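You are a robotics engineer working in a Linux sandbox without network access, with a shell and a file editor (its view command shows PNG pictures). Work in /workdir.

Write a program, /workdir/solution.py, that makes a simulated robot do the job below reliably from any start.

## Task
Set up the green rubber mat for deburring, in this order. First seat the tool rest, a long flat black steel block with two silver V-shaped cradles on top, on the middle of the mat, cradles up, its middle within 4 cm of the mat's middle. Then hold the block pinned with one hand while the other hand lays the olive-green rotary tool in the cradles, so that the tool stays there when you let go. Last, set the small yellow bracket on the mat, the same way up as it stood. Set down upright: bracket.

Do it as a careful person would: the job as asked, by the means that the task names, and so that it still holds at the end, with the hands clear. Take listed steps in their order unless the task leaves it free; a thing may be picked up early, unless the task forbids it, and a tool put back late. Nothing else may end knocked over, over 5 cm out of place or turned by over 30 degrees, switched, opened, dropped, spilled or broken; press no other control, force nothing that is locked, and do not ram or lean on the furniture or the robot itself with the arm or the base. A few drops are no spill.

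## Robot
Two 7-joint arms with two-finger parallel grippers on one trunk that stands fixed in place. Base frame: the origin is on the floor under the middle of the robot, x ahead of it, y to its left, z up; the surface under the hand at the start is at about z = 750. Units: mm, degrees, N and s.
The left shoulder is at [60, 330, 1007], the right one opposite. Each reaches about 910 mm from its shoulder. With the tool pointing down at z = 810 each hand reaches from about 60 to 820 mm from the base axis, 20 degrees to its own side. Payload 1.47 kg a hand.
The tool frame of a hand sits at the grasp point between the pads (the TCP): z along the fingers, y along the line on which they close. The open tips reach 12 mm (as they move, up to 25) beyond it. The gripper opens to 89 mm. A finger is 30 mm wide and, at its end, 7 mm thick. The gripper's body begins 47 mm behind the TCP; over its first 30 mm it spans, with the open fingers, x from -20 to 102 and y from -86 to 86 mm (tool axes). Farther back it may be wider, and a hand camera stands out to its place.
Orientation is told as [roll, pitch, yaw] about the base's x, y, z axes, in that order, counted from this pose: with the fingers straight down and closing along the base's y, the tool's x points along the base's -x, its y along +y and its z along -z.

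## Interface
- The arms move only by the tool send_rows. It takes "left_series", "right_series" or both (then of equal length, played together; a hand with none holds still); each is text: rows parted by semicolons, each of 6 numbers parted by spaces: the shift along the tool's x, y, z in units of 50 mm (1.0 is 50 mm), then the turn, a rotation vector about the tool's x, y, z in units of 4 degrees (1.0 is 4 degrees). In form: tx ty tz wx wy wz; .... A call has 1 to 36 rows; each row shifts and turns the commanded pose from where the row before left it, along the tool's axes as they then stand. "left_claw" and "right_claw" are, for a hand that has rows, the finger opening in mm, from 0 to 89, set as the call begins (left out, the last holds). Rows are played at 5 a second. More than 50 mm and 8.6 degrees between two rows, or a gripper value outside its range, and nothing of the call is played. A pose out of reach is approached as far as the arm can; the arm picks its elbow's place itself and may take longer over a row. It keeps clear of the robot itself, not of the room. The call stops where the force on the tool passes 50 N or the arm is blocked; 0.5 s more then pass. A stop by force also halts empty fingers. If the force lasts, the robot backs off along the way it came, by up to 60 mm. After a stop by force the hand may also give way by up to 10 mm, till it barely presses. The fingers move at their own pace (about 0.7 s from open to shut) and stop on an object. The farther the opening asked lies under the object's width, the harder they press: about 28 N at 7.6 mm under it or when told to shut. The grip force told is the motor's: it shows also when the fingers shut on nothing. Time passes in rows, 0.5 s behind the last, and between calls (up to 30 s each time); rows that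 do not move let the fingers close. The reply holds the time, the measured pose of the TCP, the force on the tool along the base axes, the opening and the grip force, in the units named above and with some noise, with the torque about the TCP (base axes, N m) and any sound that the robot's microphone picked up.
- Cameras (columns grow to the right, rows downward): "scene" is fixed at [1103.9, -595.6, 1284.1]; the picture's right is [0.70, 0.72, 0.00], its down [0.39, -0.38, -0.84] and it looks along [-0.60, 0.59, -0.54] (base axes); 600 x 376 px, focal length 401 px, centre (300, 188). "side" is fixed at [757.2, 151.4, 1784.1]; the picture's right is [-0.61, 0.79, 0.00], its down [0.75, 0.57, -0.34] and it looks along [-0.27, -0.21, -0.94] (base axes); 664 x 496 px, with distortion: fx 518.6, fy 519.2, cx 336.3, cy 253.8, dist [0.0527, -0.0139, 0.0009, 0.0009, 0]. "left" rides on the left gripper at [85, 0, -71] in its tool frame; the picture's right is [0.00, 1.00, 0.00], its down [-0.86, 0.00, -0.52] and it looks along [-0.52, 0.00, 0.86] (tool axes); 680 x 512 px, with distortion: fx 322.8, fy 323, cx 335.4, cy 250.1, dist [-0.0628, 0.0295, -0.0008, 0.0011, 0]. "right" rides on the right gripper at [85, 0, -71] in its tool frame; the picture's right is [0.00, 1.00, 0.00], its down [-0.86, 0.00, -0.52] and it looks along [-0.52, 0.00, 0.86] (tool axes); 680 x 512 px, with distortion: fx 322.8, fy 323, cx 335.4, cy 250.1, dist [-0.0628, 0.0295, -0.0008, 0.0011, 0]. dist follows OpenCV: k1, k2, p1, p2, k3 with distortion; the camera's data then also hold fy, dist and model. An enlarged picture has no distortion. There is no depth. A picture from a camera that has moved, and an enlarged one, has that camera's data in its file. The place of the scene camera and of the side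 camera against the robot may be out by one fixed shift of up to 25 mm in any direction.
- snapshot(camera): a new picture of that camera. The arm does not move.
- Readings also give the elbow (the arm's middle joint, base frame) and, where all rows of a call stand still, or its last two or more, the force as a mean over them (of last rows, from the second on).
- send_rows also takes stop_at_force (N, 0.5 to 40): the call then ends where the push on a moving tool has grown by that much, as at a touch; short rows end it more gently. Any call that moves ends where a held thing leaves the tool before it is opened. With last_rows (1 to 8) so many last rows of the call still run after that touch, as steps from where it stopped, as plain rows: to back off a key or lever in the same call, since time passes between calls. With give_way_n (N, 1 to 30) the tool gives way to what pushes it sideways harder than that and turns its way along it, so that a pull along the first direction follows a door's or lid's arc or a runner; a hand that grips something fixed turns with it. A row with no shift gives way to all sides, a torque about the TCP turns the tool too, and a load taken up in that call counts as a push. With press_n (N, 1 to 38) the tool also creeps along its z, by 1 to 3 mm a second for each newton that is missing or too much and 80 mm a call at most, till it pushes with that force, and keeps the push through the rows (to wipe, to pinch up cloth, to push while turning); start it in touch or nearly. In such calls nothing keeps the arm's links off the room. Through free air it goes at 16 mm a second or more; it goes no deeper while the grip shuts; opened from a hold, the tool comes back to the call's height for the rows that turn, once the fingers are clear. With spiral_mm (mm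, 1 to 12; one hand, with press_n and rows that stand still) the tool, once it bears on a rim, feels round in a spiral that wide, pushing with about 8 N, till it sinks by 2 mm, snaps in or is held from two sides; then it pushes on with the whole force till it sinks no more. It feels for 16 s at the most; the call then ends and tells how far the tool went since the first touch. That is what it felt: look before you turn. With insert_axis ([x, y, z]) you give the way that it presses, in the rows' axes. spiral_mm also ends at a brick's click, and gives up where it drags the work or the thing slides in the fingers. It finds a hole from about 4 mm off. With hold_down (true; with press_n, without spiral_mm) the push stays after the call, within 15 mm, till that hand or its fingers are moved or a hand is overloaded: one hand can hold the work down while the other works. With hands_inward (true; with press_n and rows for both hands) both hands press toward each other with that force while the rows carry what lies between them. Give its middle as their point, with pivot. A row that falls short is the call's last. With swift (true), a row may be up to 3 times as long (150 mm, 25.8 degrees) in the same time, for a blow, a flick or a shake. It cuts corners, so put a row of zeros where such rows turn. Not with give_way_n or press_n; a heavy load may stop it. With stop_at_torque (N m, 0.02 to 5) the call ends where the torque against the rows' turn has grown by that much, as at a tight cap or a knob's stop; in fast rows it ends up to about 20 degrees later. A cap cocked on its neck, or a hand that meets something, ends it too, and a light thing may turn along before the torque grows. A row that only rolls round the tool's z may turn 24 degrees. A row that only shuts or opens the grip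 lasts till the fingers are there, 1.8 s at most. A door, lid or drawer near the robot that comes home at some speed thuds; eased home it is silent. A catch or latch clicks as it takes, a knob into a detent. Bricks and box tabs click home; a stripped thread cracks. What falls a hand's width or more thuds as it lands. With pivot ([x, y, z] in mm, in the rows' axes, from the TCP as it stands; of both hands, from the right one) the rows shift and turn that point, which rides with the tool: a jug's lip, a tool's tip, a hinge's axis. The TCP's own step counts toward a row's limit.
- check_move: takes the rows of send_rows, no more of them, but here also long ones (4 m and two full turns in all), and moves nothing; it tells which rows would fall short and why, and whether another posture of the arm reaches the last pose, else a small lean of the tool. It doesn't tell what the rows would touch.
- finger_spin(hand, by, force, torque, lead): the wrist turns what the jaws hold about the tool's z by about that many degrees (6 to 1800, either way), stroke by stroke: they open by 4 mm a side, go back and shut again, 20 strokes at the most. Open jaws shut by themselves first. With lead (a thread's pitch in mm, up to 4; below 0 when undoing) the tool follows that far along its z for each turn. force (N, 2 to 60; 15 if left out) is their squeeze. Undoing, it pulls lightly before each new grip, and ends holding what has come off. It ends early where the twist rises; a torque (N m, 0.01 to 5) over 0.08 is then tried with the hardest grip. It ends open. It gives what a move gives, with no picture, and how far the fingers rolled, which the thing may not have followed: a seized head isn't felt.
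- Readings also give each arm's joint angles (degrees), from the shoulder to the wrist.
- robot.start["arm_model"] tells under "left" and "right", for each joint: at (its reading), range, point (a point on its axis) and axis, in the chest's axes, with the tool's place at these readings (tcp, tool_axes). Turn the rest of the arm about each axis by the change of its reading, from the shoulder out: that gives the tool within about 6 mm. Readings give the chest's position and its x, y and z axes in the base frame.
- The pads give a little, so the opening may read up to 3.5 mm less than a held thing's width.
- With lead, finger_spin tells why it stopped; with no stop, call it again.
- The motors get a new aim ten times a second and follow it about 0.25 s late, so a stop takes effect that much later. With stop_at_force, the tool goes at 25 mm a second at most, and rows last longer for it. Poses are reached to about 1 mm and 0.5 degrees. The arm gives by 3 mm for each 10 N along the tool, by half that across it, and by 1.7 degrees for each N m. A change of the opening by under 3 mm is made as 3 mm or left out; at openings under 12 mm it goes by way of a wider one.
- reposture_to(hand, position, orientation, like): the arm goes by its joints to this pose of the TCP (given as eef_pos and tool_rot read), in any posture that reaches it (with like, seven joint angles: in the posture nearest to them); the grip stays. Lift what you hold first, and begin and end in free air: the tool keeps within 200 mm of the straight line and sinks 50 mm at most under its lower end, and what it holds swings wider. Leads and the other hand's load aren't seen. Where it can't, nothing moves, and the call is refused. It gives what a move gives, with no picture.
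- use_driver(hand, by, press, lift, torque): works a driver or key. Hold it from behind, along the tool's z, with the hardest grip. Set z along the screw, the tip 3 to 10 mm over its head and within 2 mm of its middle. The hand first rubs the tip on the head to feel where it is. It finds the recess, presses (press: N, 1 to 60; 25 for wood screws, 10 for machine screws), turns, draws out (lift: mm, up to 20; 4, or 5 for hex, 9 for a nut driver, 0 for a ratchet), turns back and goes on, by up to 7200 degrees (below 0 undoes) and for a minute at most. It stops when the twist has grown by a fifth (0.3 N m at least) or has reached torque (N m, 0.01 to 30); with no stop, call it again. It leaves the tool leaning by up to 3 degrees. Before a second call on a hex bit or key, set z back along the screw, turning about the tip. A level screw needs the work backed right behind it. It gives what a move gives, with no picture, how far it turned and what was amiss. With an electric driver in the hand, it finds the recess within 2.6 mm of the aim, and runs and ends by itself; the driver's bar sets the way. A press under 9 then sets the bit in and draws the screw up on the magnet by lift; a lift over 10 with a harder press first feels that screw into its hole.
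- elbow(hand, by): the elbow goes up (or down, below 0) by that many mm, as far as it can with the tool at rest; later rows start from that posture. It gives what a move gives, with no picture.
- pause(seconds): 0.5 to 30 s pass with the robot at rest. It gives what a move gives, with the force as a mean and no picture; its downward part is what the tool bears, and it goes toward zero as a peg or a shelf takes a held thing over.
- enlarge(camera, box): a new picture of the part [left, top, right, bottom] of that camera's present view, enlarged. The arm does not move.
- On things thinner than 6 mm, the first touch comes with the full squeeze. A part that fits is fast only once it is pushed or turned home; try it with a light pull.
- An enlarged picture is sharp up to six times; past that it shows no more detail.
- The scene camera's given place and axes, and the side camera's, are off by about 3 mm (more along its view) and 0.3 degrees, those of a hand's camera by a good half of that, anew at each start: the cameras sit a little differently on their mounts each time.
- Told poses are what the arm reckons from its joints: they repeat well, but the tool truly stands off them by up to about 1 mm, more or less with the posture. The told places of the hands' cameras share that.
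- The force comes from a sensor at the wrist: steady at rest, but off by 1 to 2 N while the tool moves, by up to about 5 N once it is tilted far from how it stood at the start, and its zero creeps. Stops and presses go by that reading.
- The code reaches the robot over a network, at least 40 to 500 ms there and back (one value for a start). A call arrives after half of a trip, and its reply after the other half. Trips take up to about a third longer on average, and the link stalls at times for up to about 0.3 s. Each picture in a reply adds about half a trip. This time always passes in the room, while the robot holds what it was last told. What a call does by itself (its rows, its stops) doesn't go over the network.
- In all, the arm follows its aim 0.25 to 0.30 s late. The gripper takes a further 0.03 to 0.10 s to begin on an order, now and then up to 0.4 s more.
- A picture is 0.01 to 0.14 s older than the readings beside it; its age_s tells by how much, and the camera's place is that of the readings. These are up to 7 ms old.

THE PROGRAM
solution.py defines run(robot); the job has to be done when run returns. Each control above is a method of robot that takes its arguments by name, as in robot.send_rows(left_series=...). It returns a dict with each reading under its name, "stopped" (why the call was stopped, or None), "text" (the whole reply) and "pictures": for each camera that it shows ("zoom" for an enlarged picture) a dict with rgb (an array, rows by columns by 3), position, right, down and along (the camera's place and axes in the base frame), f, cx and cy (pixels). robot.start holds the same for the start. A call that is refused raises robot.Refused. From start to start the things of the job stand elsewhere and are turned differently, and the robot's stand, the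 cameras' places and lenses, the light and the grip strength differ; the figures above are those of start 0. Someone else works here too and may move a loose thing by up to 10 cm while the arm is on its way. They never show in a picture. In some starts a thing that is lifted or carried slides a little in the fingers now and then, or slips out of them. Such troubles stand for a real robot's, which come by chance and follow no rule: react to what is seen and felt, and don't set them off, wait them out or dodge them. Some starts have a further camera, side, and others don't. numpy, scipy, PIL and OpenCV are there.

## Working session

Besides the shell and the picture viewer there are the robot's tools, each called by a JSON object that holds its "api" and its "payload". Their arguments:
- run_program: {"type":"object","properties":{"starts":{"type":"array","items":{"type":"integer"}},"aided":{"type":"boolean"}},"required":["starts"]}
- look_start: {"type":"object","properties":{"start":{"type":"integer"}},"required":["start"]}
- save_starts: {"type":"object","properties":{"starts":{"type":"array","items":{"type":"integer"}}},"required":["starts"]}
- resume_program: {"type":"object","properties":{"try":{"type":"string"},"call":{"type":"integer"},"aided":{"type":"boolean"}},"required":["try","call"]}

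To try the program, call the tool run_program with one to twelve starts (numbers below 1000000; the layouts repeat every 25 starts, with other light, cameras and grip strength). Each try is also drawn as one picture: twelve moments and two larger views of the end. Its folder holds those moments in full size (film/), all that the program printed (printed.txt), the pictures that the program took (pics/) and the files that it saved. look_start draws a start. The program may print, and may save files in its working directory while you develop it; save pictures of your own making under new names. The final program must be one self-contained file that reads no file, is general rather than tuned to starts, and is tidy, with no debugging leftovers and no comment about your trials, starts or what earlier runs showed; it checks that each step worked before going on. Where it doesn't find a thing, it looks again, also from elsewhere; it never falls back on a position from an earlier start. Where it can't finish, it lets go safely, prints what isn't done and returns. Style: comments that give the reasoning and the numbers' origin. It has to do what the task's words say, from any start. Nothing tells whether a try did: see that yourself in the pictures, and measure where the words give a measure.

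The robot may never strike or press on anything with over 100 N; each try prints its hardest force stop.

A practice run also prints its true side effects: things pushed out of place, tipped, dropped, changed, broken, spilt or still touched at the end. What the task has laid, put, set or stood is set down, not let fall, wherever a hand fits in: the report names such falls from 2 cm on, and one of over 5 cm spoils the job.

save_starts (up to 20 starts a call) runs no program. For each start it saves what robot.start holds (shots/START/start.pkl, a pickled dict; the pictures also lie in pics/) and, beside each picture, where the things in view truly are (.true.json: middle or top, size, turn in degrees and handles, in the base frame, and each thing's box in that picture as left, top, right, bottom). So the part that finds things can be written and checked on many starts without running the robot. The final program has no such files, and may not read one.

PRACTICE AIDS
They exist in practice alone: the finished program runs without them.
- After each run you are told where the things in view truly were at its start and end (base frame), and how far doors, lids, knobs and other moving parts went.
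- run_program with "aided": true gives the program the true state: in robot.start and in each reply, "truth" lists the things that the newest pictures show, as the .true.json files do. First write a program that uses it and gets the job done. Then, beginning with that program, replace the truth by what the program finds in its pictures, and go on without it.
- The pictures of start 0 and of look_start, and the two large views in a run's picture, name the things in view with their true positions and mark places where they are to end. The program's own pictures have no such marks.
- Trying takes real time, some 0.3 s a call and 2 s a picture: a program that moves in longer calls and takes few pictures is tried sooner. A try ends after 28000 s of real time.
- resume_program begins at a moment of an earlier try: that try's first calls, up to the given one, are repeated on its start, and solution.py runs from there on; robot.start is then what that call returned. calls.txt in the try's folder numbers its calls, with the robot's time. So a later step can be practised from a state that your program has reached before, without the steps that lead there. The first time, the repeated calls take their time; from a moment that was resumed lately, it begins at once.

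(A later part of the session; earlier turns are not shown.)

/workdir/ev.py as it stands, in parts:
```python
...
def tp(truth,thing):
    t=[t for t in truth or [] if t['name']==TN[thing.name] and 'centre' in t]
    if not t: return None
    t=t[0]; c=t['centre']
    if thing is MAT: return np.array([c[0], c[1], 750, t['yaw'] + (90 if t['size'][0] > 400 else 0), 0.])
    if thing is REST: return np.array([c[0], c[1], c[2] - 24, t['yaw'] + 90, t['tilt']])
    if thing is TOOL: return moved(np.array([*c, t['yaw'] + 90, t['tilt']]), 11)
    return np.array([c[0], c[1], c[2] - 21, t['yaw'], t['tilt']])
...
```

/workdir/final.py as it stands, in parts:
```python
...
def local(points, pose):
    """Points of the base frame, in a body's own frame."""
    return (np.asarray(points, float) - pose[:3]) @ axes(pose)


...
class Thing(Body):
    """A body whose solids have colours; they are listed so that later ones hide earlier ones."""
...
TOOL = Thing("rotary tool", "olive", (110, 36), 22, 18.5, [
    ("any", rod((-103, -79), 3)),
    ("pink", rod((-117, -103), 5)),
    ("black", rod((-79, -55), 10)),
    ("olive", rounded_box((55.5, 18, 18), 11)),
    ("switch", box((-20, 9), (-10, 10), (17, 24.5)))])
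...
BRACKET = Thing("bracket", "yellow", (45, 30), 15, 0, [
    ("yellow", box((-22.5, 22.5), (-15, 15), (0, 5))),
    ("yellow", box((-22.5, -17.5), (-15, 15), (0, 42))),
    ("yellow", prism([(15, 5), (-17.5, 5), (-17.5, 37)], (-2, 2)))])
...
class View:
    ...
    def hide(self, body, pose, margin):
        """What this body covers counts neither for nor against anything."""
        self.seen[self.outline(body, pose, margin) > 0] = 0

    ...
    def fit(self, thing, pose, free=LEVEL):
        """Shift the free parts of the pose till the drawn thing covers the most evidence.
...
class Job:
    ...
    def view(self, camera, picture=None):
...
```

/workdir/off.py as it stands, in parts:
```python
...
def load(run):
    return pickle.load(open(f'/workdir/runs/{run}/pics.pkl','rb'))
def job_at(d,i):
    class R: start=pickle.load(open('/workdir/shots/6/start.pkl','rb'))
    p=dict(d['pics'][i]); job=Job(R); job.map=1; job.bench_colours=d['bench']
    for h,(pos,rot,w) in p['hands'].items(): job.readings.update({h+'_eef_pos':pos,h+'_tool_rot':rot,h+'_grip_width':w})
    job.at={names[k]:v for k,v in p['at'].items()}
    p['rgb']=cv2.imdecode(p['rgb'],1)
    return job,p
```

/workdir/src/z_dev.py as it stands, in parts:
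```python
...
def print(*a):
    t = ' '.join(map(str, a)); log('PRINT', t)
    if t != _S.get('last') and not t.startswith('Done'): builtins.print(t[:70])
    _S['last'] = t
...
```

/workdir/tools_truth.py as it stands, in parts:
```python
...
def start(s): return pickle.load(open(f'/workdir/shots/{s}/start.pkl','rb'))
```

```bash
cd /workdir && sed -n 270,315p src/d_job.py; cat src/z_dev.py; cat src/z_drop.py; cat ed.py; cat lg.sh
```

```text
        for clutter, needed in ((True, 10), (True, 7), (False, 7), (False, least_room)):
            points = self.obstacles(hand, thing, clutter)
            for grip in sorted(grips, key=rank):
                pick = hand_on(self.at[thing], grip)
                if not hand.reaches(pick):
                    continue
                if min(self.room(moved(pick, up=up), grip.opening, points) for up in (0, HOVER)) < needed:
                    continue
                for goal in goals:
                    put = hand_on(goal, grip)
                    if hand.reaches(put) and self.room(put, grip.width + RELEASE, points, (thing, grip)) > 12:
                        return grip, goal
        return None

    def rest_reach(self, rest):
        """The least reach that either arm has to spare for the work on a rest in this pose."""
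        return min(self.right.spare_reach(pin_on(rest)),
                   self.left.spare_reach(hand_on(seat_on(rest), LAYING_GRIPS[0])))

    def rest_goal(self):
        """The mat's middle, or up to 29 nearer where an arm would have under 12 of reach to spare.
        The rest lies almost along the bench with its free end to the right, so that each arm
        comes from its own side."""
        shifts = (0, 0), (-8, 0), (-14, 0), (-20, 0), (-23, -9), (-29, 0), (-27, -11)
        goals = [np.r_[self.at[MAT][:2] + shift, MAT_Z, heading, 0] for shift in shifts for heading in (-68, -60)]
        return max(goals, key=lambda goal: min(12, self.rest_reach(goal) - 5,
                                               self.right.spare_reach(hand_on(goal, REST_GRIPS[0]))))

    def places(self, thing, spots, headings, near):
        """Poses for the thing on these spots, the nearest to a point first."""
        spots = sorted(spots, key=lambda spot: apart(spot, near))
        return [self.lying(thing, np.r_[spot, BENCH_Z, heading, 0]) for spot in spots for heading in headings]

    # ---------------------------------------------------------------- handling

    def steer(self, hand, goal, opening):
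        path = self.route(hand, goal, max(opening, hand.opening))
        if path is None:
            raise Setback(f"the {hand.side} hand has no free way")
        hand.go(*path, opening=opening)

    def park(self, hand):
        """Wait high up by the mat's front corner: out of the other arm's way, yet not folded up."""
        point = self.over_bench(-280, 330 if hand is self.left else -200, 280)
        point[0] = max(point[0], hand.shoulder[0] + 330)


# ---- development harness (not part of the final program)
import builtins, pickle, time, traceback
np.set_printoptions(suppress=True, precision=1, linewidth=170)
_LOG = open('log.txt', 'w'); _PICS = []; _S = {}
def log(*a): builtins.print(*a, file=_LOG, flush=True)
def print(*a):
    t = ' '.join(map(str, a)); log('PRINT', t)
    if t != _S.get('last') and not t.startswith('Done'): builtins.print(t[:70])
    _S['last'] = t
def _tp(thing):
    n = {'mat': 'green craft mat', 'tool rest': 'iron rest', 'rotary tool': 'rotary tool', 'bracket': 'rough bracket'}[thing.name]
    t = [t for t in _S.get('truth') or [] if t['name'] == n and 'centre' in t]
    if not t: return None
    t = t[0]; c = t['centre']
    if thing is MAT: return np.array([c[0], c[1], 750, t['yaw'] + (90 if t['size'][0] > 400 else 0), 0.])
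    if thing is REST: return np.array([c[0], c[1], c[2] - 24, t['yaw'] + 90, t['tilt']])
    if thing is TOOL: return moved(np.array([*c, t['yaw'] + 90, t['tilt']]), 11)
    return np.array([c[0], c[1], c[2] - 21, t['yaw'], t['tilt']])
class _Proxy:
    def __init__(s, r): s._r = r; s.start = r.start; s.Refused = r.Refused; s.n = 0; _S['truth'] = r.start.get('truth')
    def __getattr__(s, name):
        def call(**k):
            o = getattr(s._r, name)(**k); s.n += 1
            if name == 'snapshot':
                _S['truth'] = o.get('truth'); p = dict(o['pictures'][k['camera']]); p['truth'] = o.get('truth'); p['cam'] = k['camera']; p['call'] = s.n
                R_ = _S['job'].readings; p['keys'] = list(o); p['hands'] = {h: (R_[h + '_eef_pos'], R_[h + '_tool_rot'], R_[h + '_grip_width']) for h in ('left', 'right')}
                p['at'] = {t.name: q.copy() for t, q in _S['job'].at.items()}
                p['rgb'] = cv2.imencode('.png', p['rgb'])[1]; _PICS.append(p); log('  #%d pic%d %s t=%.1f' % (s.n, len(_PICS) - 1, k['camera'], o.get('t', -1)))
            elif name == 'reposture_to': log('  #%d REPOSTURE' % s.n, k['hand'], o['t'], o[k['hand'] + '_joint angles'], o['stopped'])
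            elif name == 'send_rows':
                h = 'left' if 'left_series' in k else 'right'; g = lambda n: np.array(o[h + '_' + n])
                log('  #%d %s t=%.1f rows%d' % (s.n, h[0].upper(), o['t'], k[h + '_series'].count(';') + 1), g('eef_pos'), g('tool_rot'), 'F', g('wrist_force'), 'w', g('grip_width'), g('gripper_force'),
                    'E', g('elbow').round().astype(int).tolist(), 'J', g('joint angles').round().astype(int).tolist(), 'TOUCH' if 'as much as' in (o['stopped'] or '') and 'arm' not in o['stopped'] else o['text'].split('chest axes')[1].split(']]')[1].strip()[:200].replace('\n', ' '))
            return o
        return call
def _wrap(name):
    f = getattr(Job, name)
    def g(self, *a, **k):
        _S['job'] = self; t0 = time.process_time()
        if name in ('seat_rest', 'lay_tool', 'set_bracket', 'pin', 'shift_tool', 'overview', 'survey'): log(name.upper())
        if name == 'take': log(' TAKE', a[1].name, tuple(a[2]))
        r = f(self, *a, **k); dt = time.process_time() - t0
        if name == 'laying_pose': log('   LAYING', r, 'hand', self.left.pose, 'true slide', _tp(TOOL) is not None and np.r_[local(_tp(TOOL)[:3], held_by(self.left.pose, a[0])), _tp(TOOL)[4]])
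        if name == 'recognise':
            th = a[1]; tp = _tp(th)
            e = '' if r is None or tp is None else ('err', np.r_[local(r[:3], np.r_[tp[:4], 0]), wrap(r[3] - tp[3])], 'truetilt', tp[4])
            ra = {k: round(float(v), 2) for k, v in a[0].rate(self.shape[th], r if r is not None else tp).items() if k != 'any'} if name == 'recognise' and (r is not None or tp is not None) else ''
            log('   SEE', th.name, r, *e, ra, '%.1fs' % dt); _PICS and _PICS[-1].setdefault('fits', []).append((th.name, r))
        if name == 'route' and (r is None or len(r) > 1 or dt > 1): log('   ROUTE', r, '%.1fs' % dt)
        if name == 'choose' and (r is None or dt > 1): log('   CHOOSE', r, '%.1fs' % dt)
        return r
    setattr(Job, name, g)
for _n in ('seat_rest', 'lay_tool', 'set_bracket', 'pin', 'shift_tool', 'overview', 'survey', 'take', 'recognise', 'laying_pose', 'route', 'choose'): _wrap(_n)
_run = run
_adv = Job.advance
def _a(self):
    _S['n'] = _S.get('n', 0) + 1
    if _S['n'] > 36: raise RuntimeError('too many rounds')
    return _adv(self)
Job.advance = _a
def run(robot):
    try: _run(_Proxy(robot))
    except Exception: log(traceback.format_exc()); builtins.print('EXCEPTION', traceback.format_exc()[-90:])
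    finally:
        m = _S['job'].map
        pickle.dump(dict(pics=_PICS, map=m and vars(m), bench=_S['job'].bench_colours), open('pics.pkl', 'wb'))
# dev: drop the tool on the way to the cradles, a few times
_lp = Job.laying_pose
def _drop(self, grip):
    r = _lp(self, grip)
    rng = _S.setdefault('rng', np.random.default_rng(int(abs(self.robot.start['left_eef_pos'][0] * 10)) + SEED))
    _S['drops'] = _S.get('drops', 0) + 1
    if _S['drops'] <= 3:
        side = -np.sign(local(r[:3], self.left.pose)[1])
        off, along = rng.uniform(12, 55), rng.uniform(-15, 15)
        over = moved(r, up=24, left=side * off, ahead=-abs(along))
        log('DROP', off, along)
        self.left.go(np.r_[self.left.pose[:2], over[2:]], over, step=25)
        self.left.set_opening(80)
        self.left.go(moved(self.left.pose, up=30)); self.left.set_opening(0)
        raise Setback('test drop')
    return r
Job.laying_pose = _drop
SEED = 0
H='/workdir/src/c_hand.py'; J='/workdir/src/d_job.py'; G='/workdir/src/a_geom.py'; V='/workdir/src/b_vision.py'; D='/workdir/src/z_dev.py'
def sub(path, old, new):
    s=open(path).read()
    assert s.count(old)==1, (path, old, s.count(old))
    open(path,'w').write(s.replace(old,new))
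#!/bin/sh
# compact log: lg.sh run_dir [first_line last_line]
sed -E 's/ E \[[^]]*\]//; s/ J \[[^]]*\]//; s/ rows[0-9]+//; s/ +/ /g; s/\[ /[/g; s/ \]/]/g; s/ t=-1.0//; s/ truetilt/ tt/; s/'"'"'//g; s/ [0-9.]+s$//' /workdir/runs/$1/log.txt | sed -n "${2:-1},${3:-999}p" | cut -c1-${4:-170}
```

```bash
cd /workdir && cp final.py good_v1.py && mkdir -p v && python3 -c "
import cv2,numpy as np
ims=[cv2.imread(f'runs/025_start215/pics/{n}_left.png') for n in ('063','073','076','078','081','083','095','098')]
ims=[cv2.resize(i,(510,384)) for i in ims]
cv2.imwrite('v/t215.png',np.vstack([np.hstack(ims[:4]),np.hstack(ims[4:])]))
"; sed -n 1,3p runs/025_start215/calls.txt
```

```text
1 1.3 s send_rows
2 1.7 s snapshot
3 4.7 s send_rows
```

View /workdir/v/t215.png

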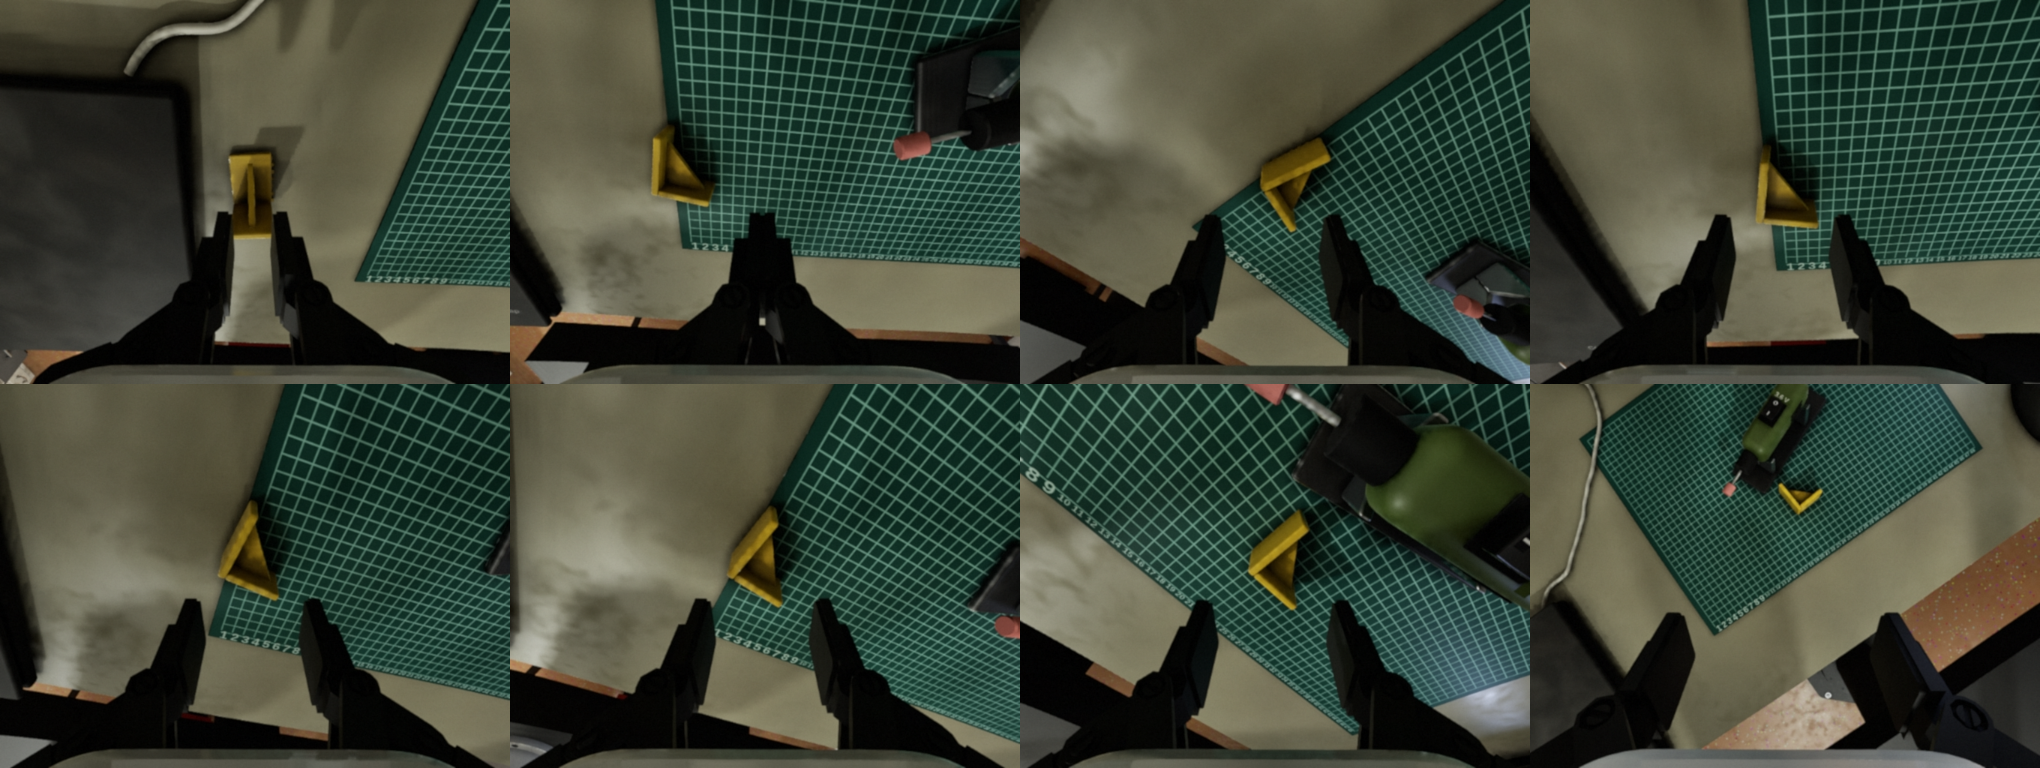

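```bash
cd /workdir && cat off.py | head -60; cat ev.py | head -40; ls runs | sed 's/_.*//' | uniq -c | tr '\n' ' '; python3 - <<'E'
import json,glob
s=set()
for f in glob.glob('shots/*/pics/*.true.json')+glob.glob('shots/*/*.true.json'):
    d=json.load(open(f))
    d=d if isinstance(d,list) else d.get('things',d)
    for t in d:
        if t.get('name')=='rough bracket': s.add(tuple(t['size']))
print(s)
E
```

```text
# offline replay of a run's pictures: off.py run thing first
import sys,pickle; sys.path.insert(0,'/workdir')
from final import *
np.set_printoptions(suppress=True,precision=1)
names={t.name:t for t in (MAT,REST,TOOL,BRACKET)}
def load(run):
    return pickle.load(open(f'/workdir/runs/{run}/pics.pkl','rb'))
def job_at(d,i):
    class R: start=pickle.load(open('/workdir/shots/6/start.pkl','rb'))
    p=dict(d['pics'][i]); job=Job(R); job.map=1; job.bench_colours=d['bench']
    for h,(pos,rot,w) in p['hands'].items(): job.readings.update({h+'_eef_pos':pos,h+'_tool_rot':rot,h+'_grip_width':w})
    job.at={names[k]:v for k,v in p['at'].items()}
    p['rgb']=cv2.imdecode(p['rgb'],1)
    return job,p
# offline: re-run recognise on all stored pictures. ev.py thingname run-glob...
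from off import *
import glob,os
from multiprocessing import Pool
TN={'mat': 'green craft mat', 'tool rest': 'iron rest', 'rotary tool': 'rotary tool', 'bracket': 'rough bracket'}
def tp(truth,thing):
    t=[t for t in truth or [] if t['name']==TN[thing.name] and 'centre' in t]
    if not t: return None
    t=t[0]; c=t['centre']
    if thing is MAT: return np.array([c[0], c[1], 750, t['yaw'] + (90 if t['size'][0] > 400 else 0), 0.])
    if thing is REST: return np.array([c[0], c[1], c[2] - 24, t['yaw'] + 90, t['tilt']])
    if thing is TOOL: return moved(np.array([*c, t['yaw'] + 90, t['tilt']]), 11)
    return np.array([c[0], c[1], c[2] - 21, t['yaw'], t['tilt']])
def one(a):
    run,thing=a; thing=names[thing]; d=load(run); out=[]
    for i,q in enumerate(d['pics']):
        if thing.name not in [f[0] for f in q.get('fits',[])]: continue
        job,p=job_at(d,i)
        if MAT not in job.at: continue
        v=job.view(p['cam'],p)
        for o in (TOOL,BRACKET,REST,MAT):
            if o is thing: break
            if o in job.at and (t:=tp(p['truth'],o)) is not None: v.hide(o,np.r_[t[:4],0],3)
        r=job.recognise(v,thing); t=tp(p['truth'],thing)
        if t is None: continue
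        ra=v.rate(job.shape[thing],r if r is not None else np.r_[t[:4],0])
        e=None if r is None else np.r_[local(r[:3],np.r_[t[:4],0]),wrap(r[3]-t[3])]
        out.append((run,i,e,{k:round(float(x),2) for k,x in ra.items() if k!='any'}))
    return out
if __name__=='__main__':
    cv2.setNumThreads(1)
    runs=[os.path.basename(os.path.dirname(f)) for g in sys.argv[2:] for f in sorted(glob.glob(f'runs/{g}*/pics.pkl'))]
    with Pool(2) as P: R=sum(P.map(one,[(r,sys.argv[1]) for r in runs]),[])
    ok=[r for r in R if r[2] is not None]; E=np.array([r[2] for r in ok])
    print(len(R),'looks',len(ok),'found; rms',np.sqrt((E**2).mean(0)),'max',abs(E).max(0))
    for k in ok[0][3]: print(' ',k,np.sort([r[3].get(k,9) for r in ok])[:6].tolist())
    for r in R:
        if r[2] is None or (abs(r[2])>[5,5,5,4]).any(): print(*r)
      1 003       1 004       1 005       1 006       2 007       4 008       2 009       1 010       3 011       1 012       3 013       8 014       1 015       1 016       1 017       9 018       4 019       3 020       8 021      10 022       4 023      12 024      12 025 {(45.0, 30.0, 42.0)}
```

```bash
cd /workdir && python3 -c "
import cv2,numpy as np
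def crop(n,x,y):
    i=cv2.imread(f'runs/025_start215/pics/{n}_left.png'); return cv2.resize(i[y-70:y+70,x-70:x+70],None,fx=3.4,fy=3.4,interpolation=cv2.INTER_CUBIC)
cv2.imwrite('v/t215b.png',np.hstack([crop('063',335,262),crop('073',230,222),crop('076',368,245),crop('095',345,235)]))
"
```

```text
(no output)
```

View /workdir/v/t215b.png

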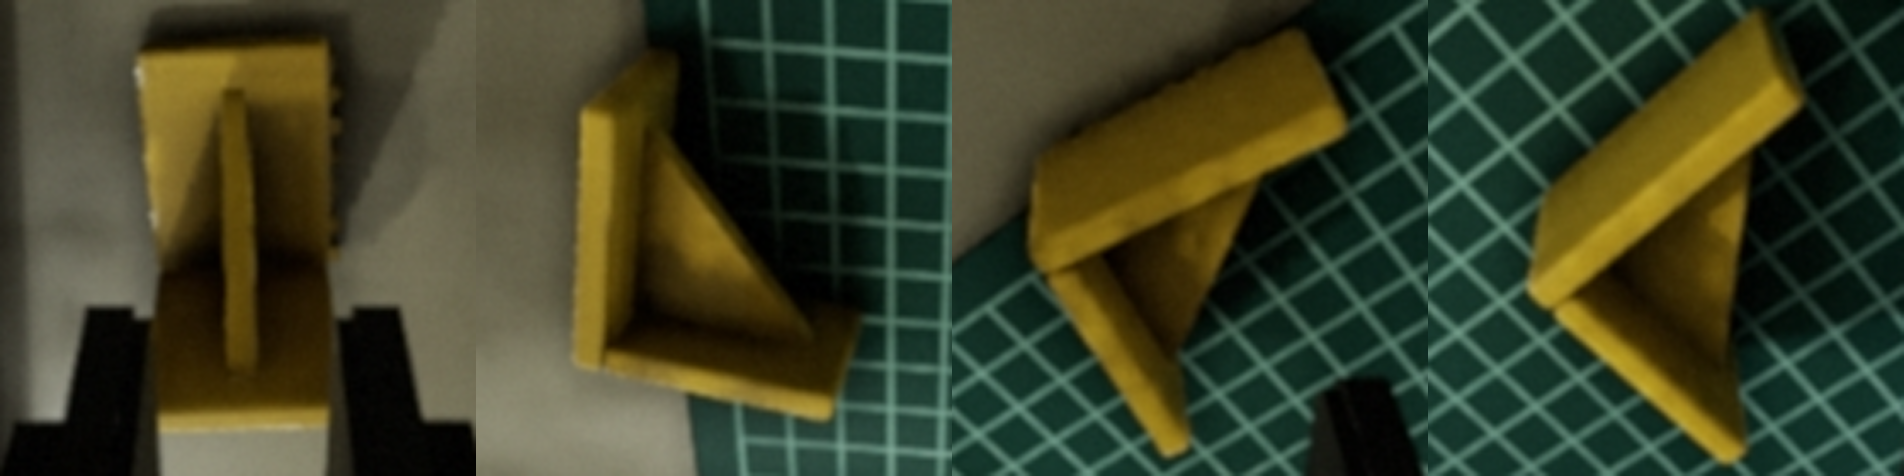

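```bash
cd /workdir && cat > tip1.py <<'E'
from off import *
from ev import tp
import glob,os,json
from multiprocessing import Pool
def tipped(f,fp):
    return Thing("bracket","yellow",fp,15,0,[(c,np.array([f(*p) for p in s])) for c,s in BRACKET.parts])
SH=dict(stand=BRACKET,back=tipped(lambda x,y,z:(z-21,y,x+22.5),(42,30)),sideA=tipped(lambda x,y,z:(z-21,x,y+15),(42,45)),sideB=tipped(lambda x,y,z:(z-21,-x,y+15),(42,45)))
def scores(v,pose):
    out={}
    for k,s in SH.items():
        out[k]=max((v.fit(s,pose+[0,0,0,t,0]) for t in range(0,360,60)),key=lambda f:f[1])
    return out
def one(run):
    d=load(run); out=[]
    for i,q in enumerate(d['pics']):
        f=[f[1] for f in q.get('fits',[]) if f[0]=='bracket' and f[1] is not None]
        if not f: continue
        job,p=job_at(d,i)
        v=job.view(p['cam'],p)
        t=tp(p['truth'],TOOL)
        if t is not None: v.hide(TOOL,np.r_[t[:4],0],3)
        s=scores(v,f[-1]); e=local(v.eye,f[-1]); 
        out.append((run,i,np.linalg.norm(e),np.degrees(np.arctan2(e[1],e[0])),np.degrees(np.arctan2(e[2],np.hypot(*e[:2]))),[s[k][1] for k in SH]))
    return out
if __name__=='__main__':
    cv2.setNumThreads(1)
    runs=[os.path.basename(os.path.dirname(f)) for g in sys.argv[1:] for f in sorted(glob.glob(f'runs/{g}*/pics.pkl'))]
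    with Pool(os.cpu_count()) as P: R=sum(P.map(one,runs),[])
    pickle.dump(R,open('tip1.pkl','wb'))
    for r in sorted(R,key=lambda r:r[2]): print(r[0],r[1],'d%.0f az%.0f el%.0f'%r[2:5],'%.0f'%r[5][0],' '.join('%.3f'%(x/r[5][0]) for x in r[5][1:]))
E
nproc; time python3 tip1.py 021 022
```

```text
2
022_start75 12 d172 az-4 el65 6502 0.987 0.658 0.657
021_start50 21 d173 az-10 el64 6289 0.986 0.666 0.662
022_start80 11 d174 az1 el64 6781 0.987 0.675 0.669
022_start77 14 d174 az1 el63 6938 0.989 0.664 0.661
022_start75 13 d174 az-1 el63 6057 0.986 0.687 0.684
021_start52 16 d175 az2 el63 6712 0.994 0.670 0.668
021_start50 23 d175 az-0 el63 6318 0.993 0.671 0.666
021_start50 24 d175 az-3 el63 6211 0.987 0.691 0.688
021_start52 15 d175 az1 el63 6961 0.984 0.654 0.652
022_start80 12 d175 az1 el63 7217 0.989 0.656 0.655
022_start77 13 d175 az-1 el62 6730 0.991 0.661 0.657
022_start97 18 d177 az-2 el62 6753 0.988 0.659 0.657
022_start97 19 d178 az-1 el63 7006 0.999 0.672 0.669
021_start71 15 d178 az-179 el60 4723 0.947 0.593 0.568
022_start84 12 d179 az178 el60 4690 0.955 0.542 0.535
022_start76 11 d179 az-178 el61 3974 0.991 0.558 0.534
021_start54 16 d179 az-180 el60 4820 0.951 0.544 0.555
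022_start82 11 d179 az179 el60 4069 0.970 0.517 0.557
021_start71 16 d180 az179 el60 4623 0.961 0.525 0.534
022_start78 13 d180 az-180 el59 4651 0.951 0.560 0.548
021_start57 13 d180 az180 el60 4706 0.950 0.534 0.531
021_start54 15 d180 az-179 el59 4779 0.956 0.572 0.566
022_start94 12 d180 az180 el60 4169 0.987 0.533 0.524
022_start79 12 d180 az-180 el60 4363 0.986 0.522 0.534
022_start78 14 d180 az179 el60 4715 0.955 0.550 0.544
022_start79 11 d180 az-178 el60 4582 0.953 0.543 0.543
021_start70 15 d180 az-180 el59 4523 0.959 0.522 0.509
021_start51 14 d180 az180 el59 4189 0.981 0.517 0.525
021_start59 15 d181 az178 el59 4566 0.955 0.550 0.541
021_start59 5 d181 az180 el60 4496 0.964 0.540 0.543
022_start76 12 d181 az-180 el60 3947 1.004 0.528 0.520
022_start82 12 d181 az179 el59 3808 1.016 0.529 0.532
021_start51 13 d181 az178 el60 4148 0.962 0.577 0.612
021_start59 16 d181 az179 el59 4447 0.968 0.541 0.543
022_start84 13 d181 az-179 el59 4480 0.972 0.527 0.541
021_start59 4 d181 az-180 el59 4432 0.964 0.588 0.612
021_start70 14 d181 az179 el59 4274 0.958 0.522 0.560
021_start57 12 d182 az177 el59 4622 0.945 0.566 0.583
022_start94 11 d183 az179 el59 4100 0.965 0.575 0.575
022_start77 7 d185 az3 el61 6103 0.992 0.654 0.653
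022_start77 6 d185 az3 el60 5127 1.000 0.678 0.674
021_start50 22 d195 az-3 el62 5109 0.992 0.671 0.672
021_start52 4 d195 az-179 el76 3532 0.941 0.709 0.696
021_start52 5 d195 az-180 el76 3946 0.951 0.703 0.680
022_start78 12 d282 az-14 el73 3161 0.978 0.678 0.684
022_start97 1 d380 az-130 el77 1338 0.953 0.699 0.699
021_start57 1 d380 az-52 el77 1530 0.955 0.665 0.686
021_start54 1 d381 az-173 el77 1399 0.948 0.649 0.636
022_start84 1 d381 az66 el77 1528 0.959 0.709 0.674
022_start82 1 d381 az-53 el77 1475 0.968 0.638 0.674
021_start59 1 d382 az66 el77 1534 0.956 0.738 0.713
022_start79 1 d382 az-172 el76 1380 0.957 0.636 0.621
022_start94 1 d382 az-11 el76 1521 0.975 0.659 0.662
022_start78 1 d390 az123 el72 1511 0.952 0.722 0.718
021_start52 1 d395 az136 el70 1129 0.963 0.771 0.788
022_start77 1 d397 az138 el69 1132 0.960 0.783 0.808
021_start70 1 d400 az12 el68 1341 0.986 0.683 0.687
022_start76 1 d452 az22 el55 1086 0.994 0.749 0.738
021_start51 1 d452 az22 el55 1149 1.002 0.759 0.747
021_start71 1 d462 az63 el54 944 0.957 0.858 0.809
022_start80 1 d477 az-152 el51 800 0.982 0.702 0.686
022_start75 1 d499 az-170 el48 568 1.003 0.628 0.620
021_start50 1 d503 az-170 el48 557 0.993 0.629 0.620
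real	0m15.469s
user	0m27.451s
sys	0m0.514s
```

```bash
cd /workdir && for f in runs/0*/log.txt; do awk -v f=$f '/TAKE/{t=$2} /left the tool/&&t=="bracket"&&/#/{print f; print prev; print; n=6; next} n>0&&/SEE bracket/{print; n=0} {if(n>0)n--; if($0~/#/)prev=$0}' $f; done | sed -E 's/ E \[[^]]*\]//; s/ J \[[^]]*\]//; s/ +/ /g' | cut -c1-150 | head -70; python3 - <<'E'
import pickle
s=pickle.load(open('/workdir/shots/6/start.pkl','rb'))
for j in s['arm_model']['left']['joints'] if 'joints' in s['arm_model']['left'] else s['arm_model']['left'].items(): print(j)
E
grep -h "TAKE bracket" runs/0*/log.txt | wc -l
```

```text
runs/014_start24/log.txt
 #112 L t=181.5 rows2 [458. 42.3 792.4] [ -0.1 0. 145. ] F [-0.2 -0.1 -0.2] w 30.1 27.8 
 #113 L t=183.2 rows5 [575.1 23.7 794. ] [ 0.5 -0.1 144.5] F [-0.5 -0.3 0. ] w 0.0 21.3 stopped in row 5 (left hand): the held thing left the tool; th
 SEE bracket [545.1 30. 752. -36.6 0. ] err [ 1.1 2.1 0. -0.6] truetilt 0.0 {'in sight': 0.46, 'yellow': 0.83, 'ring': 1.0} 0.6s
runs/021_start50/log.txt
 #108 L t=202.7 rows2 [663.1 280.2 792.6] [ -0.2 0. -170.4] F [ 0.7 -0.1 0.1] w 30.1 22.7 
 #109 L t=206.3 rows12 [575.6 3. 795.3] [ 0. 0. 140.6] F [ 0.6 -0.9 0.4] w 4.5 20.5 stopped in row 12 (left hand): the held thing left the tool; the c
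('at', [40.23, -11.53, -13.05, 117.86, -2.7, 73.37, -151.88])
('range', [[-175.0, 175.0], [-116.0, 118.0], [-175.0, 175.0], [-3.0, 181.0], [-175.0, 175.0], [-95.0, 178.0], [-175.0, 175.0]])
('point', [[60.0, 330.0, 0.0], [60.0, 330.0, 0.0], [15.3, 367.8, 287.1], [61.2, 344.5, 297.3], [371.7, 182.1, 273.6], [371.7, 182.1, 273.6], [438.7, 146.2, 176.6]])
('axis', [[0.0, 0.0, -1.0], [0.6458, 0.7635, 0.0], [0.1525, -0.129, -0.9798], [0.4602, 0.8867, -0.0451], [-0.8445, 0.4529, 0.2858], [0.4726, 0.8813, 0.0], [-0.0003, 0.0002, 1.0]])
('slides', [False, False, False, False, False, False, False])
('tcp', [438.7, 146.2, 26.8])
('tool_axes', [[-1.0, 0.0015, -0.0003], [0.0015, 1.0, -0.0002], [0.0003, -0.0002, -1.0]])
63
```

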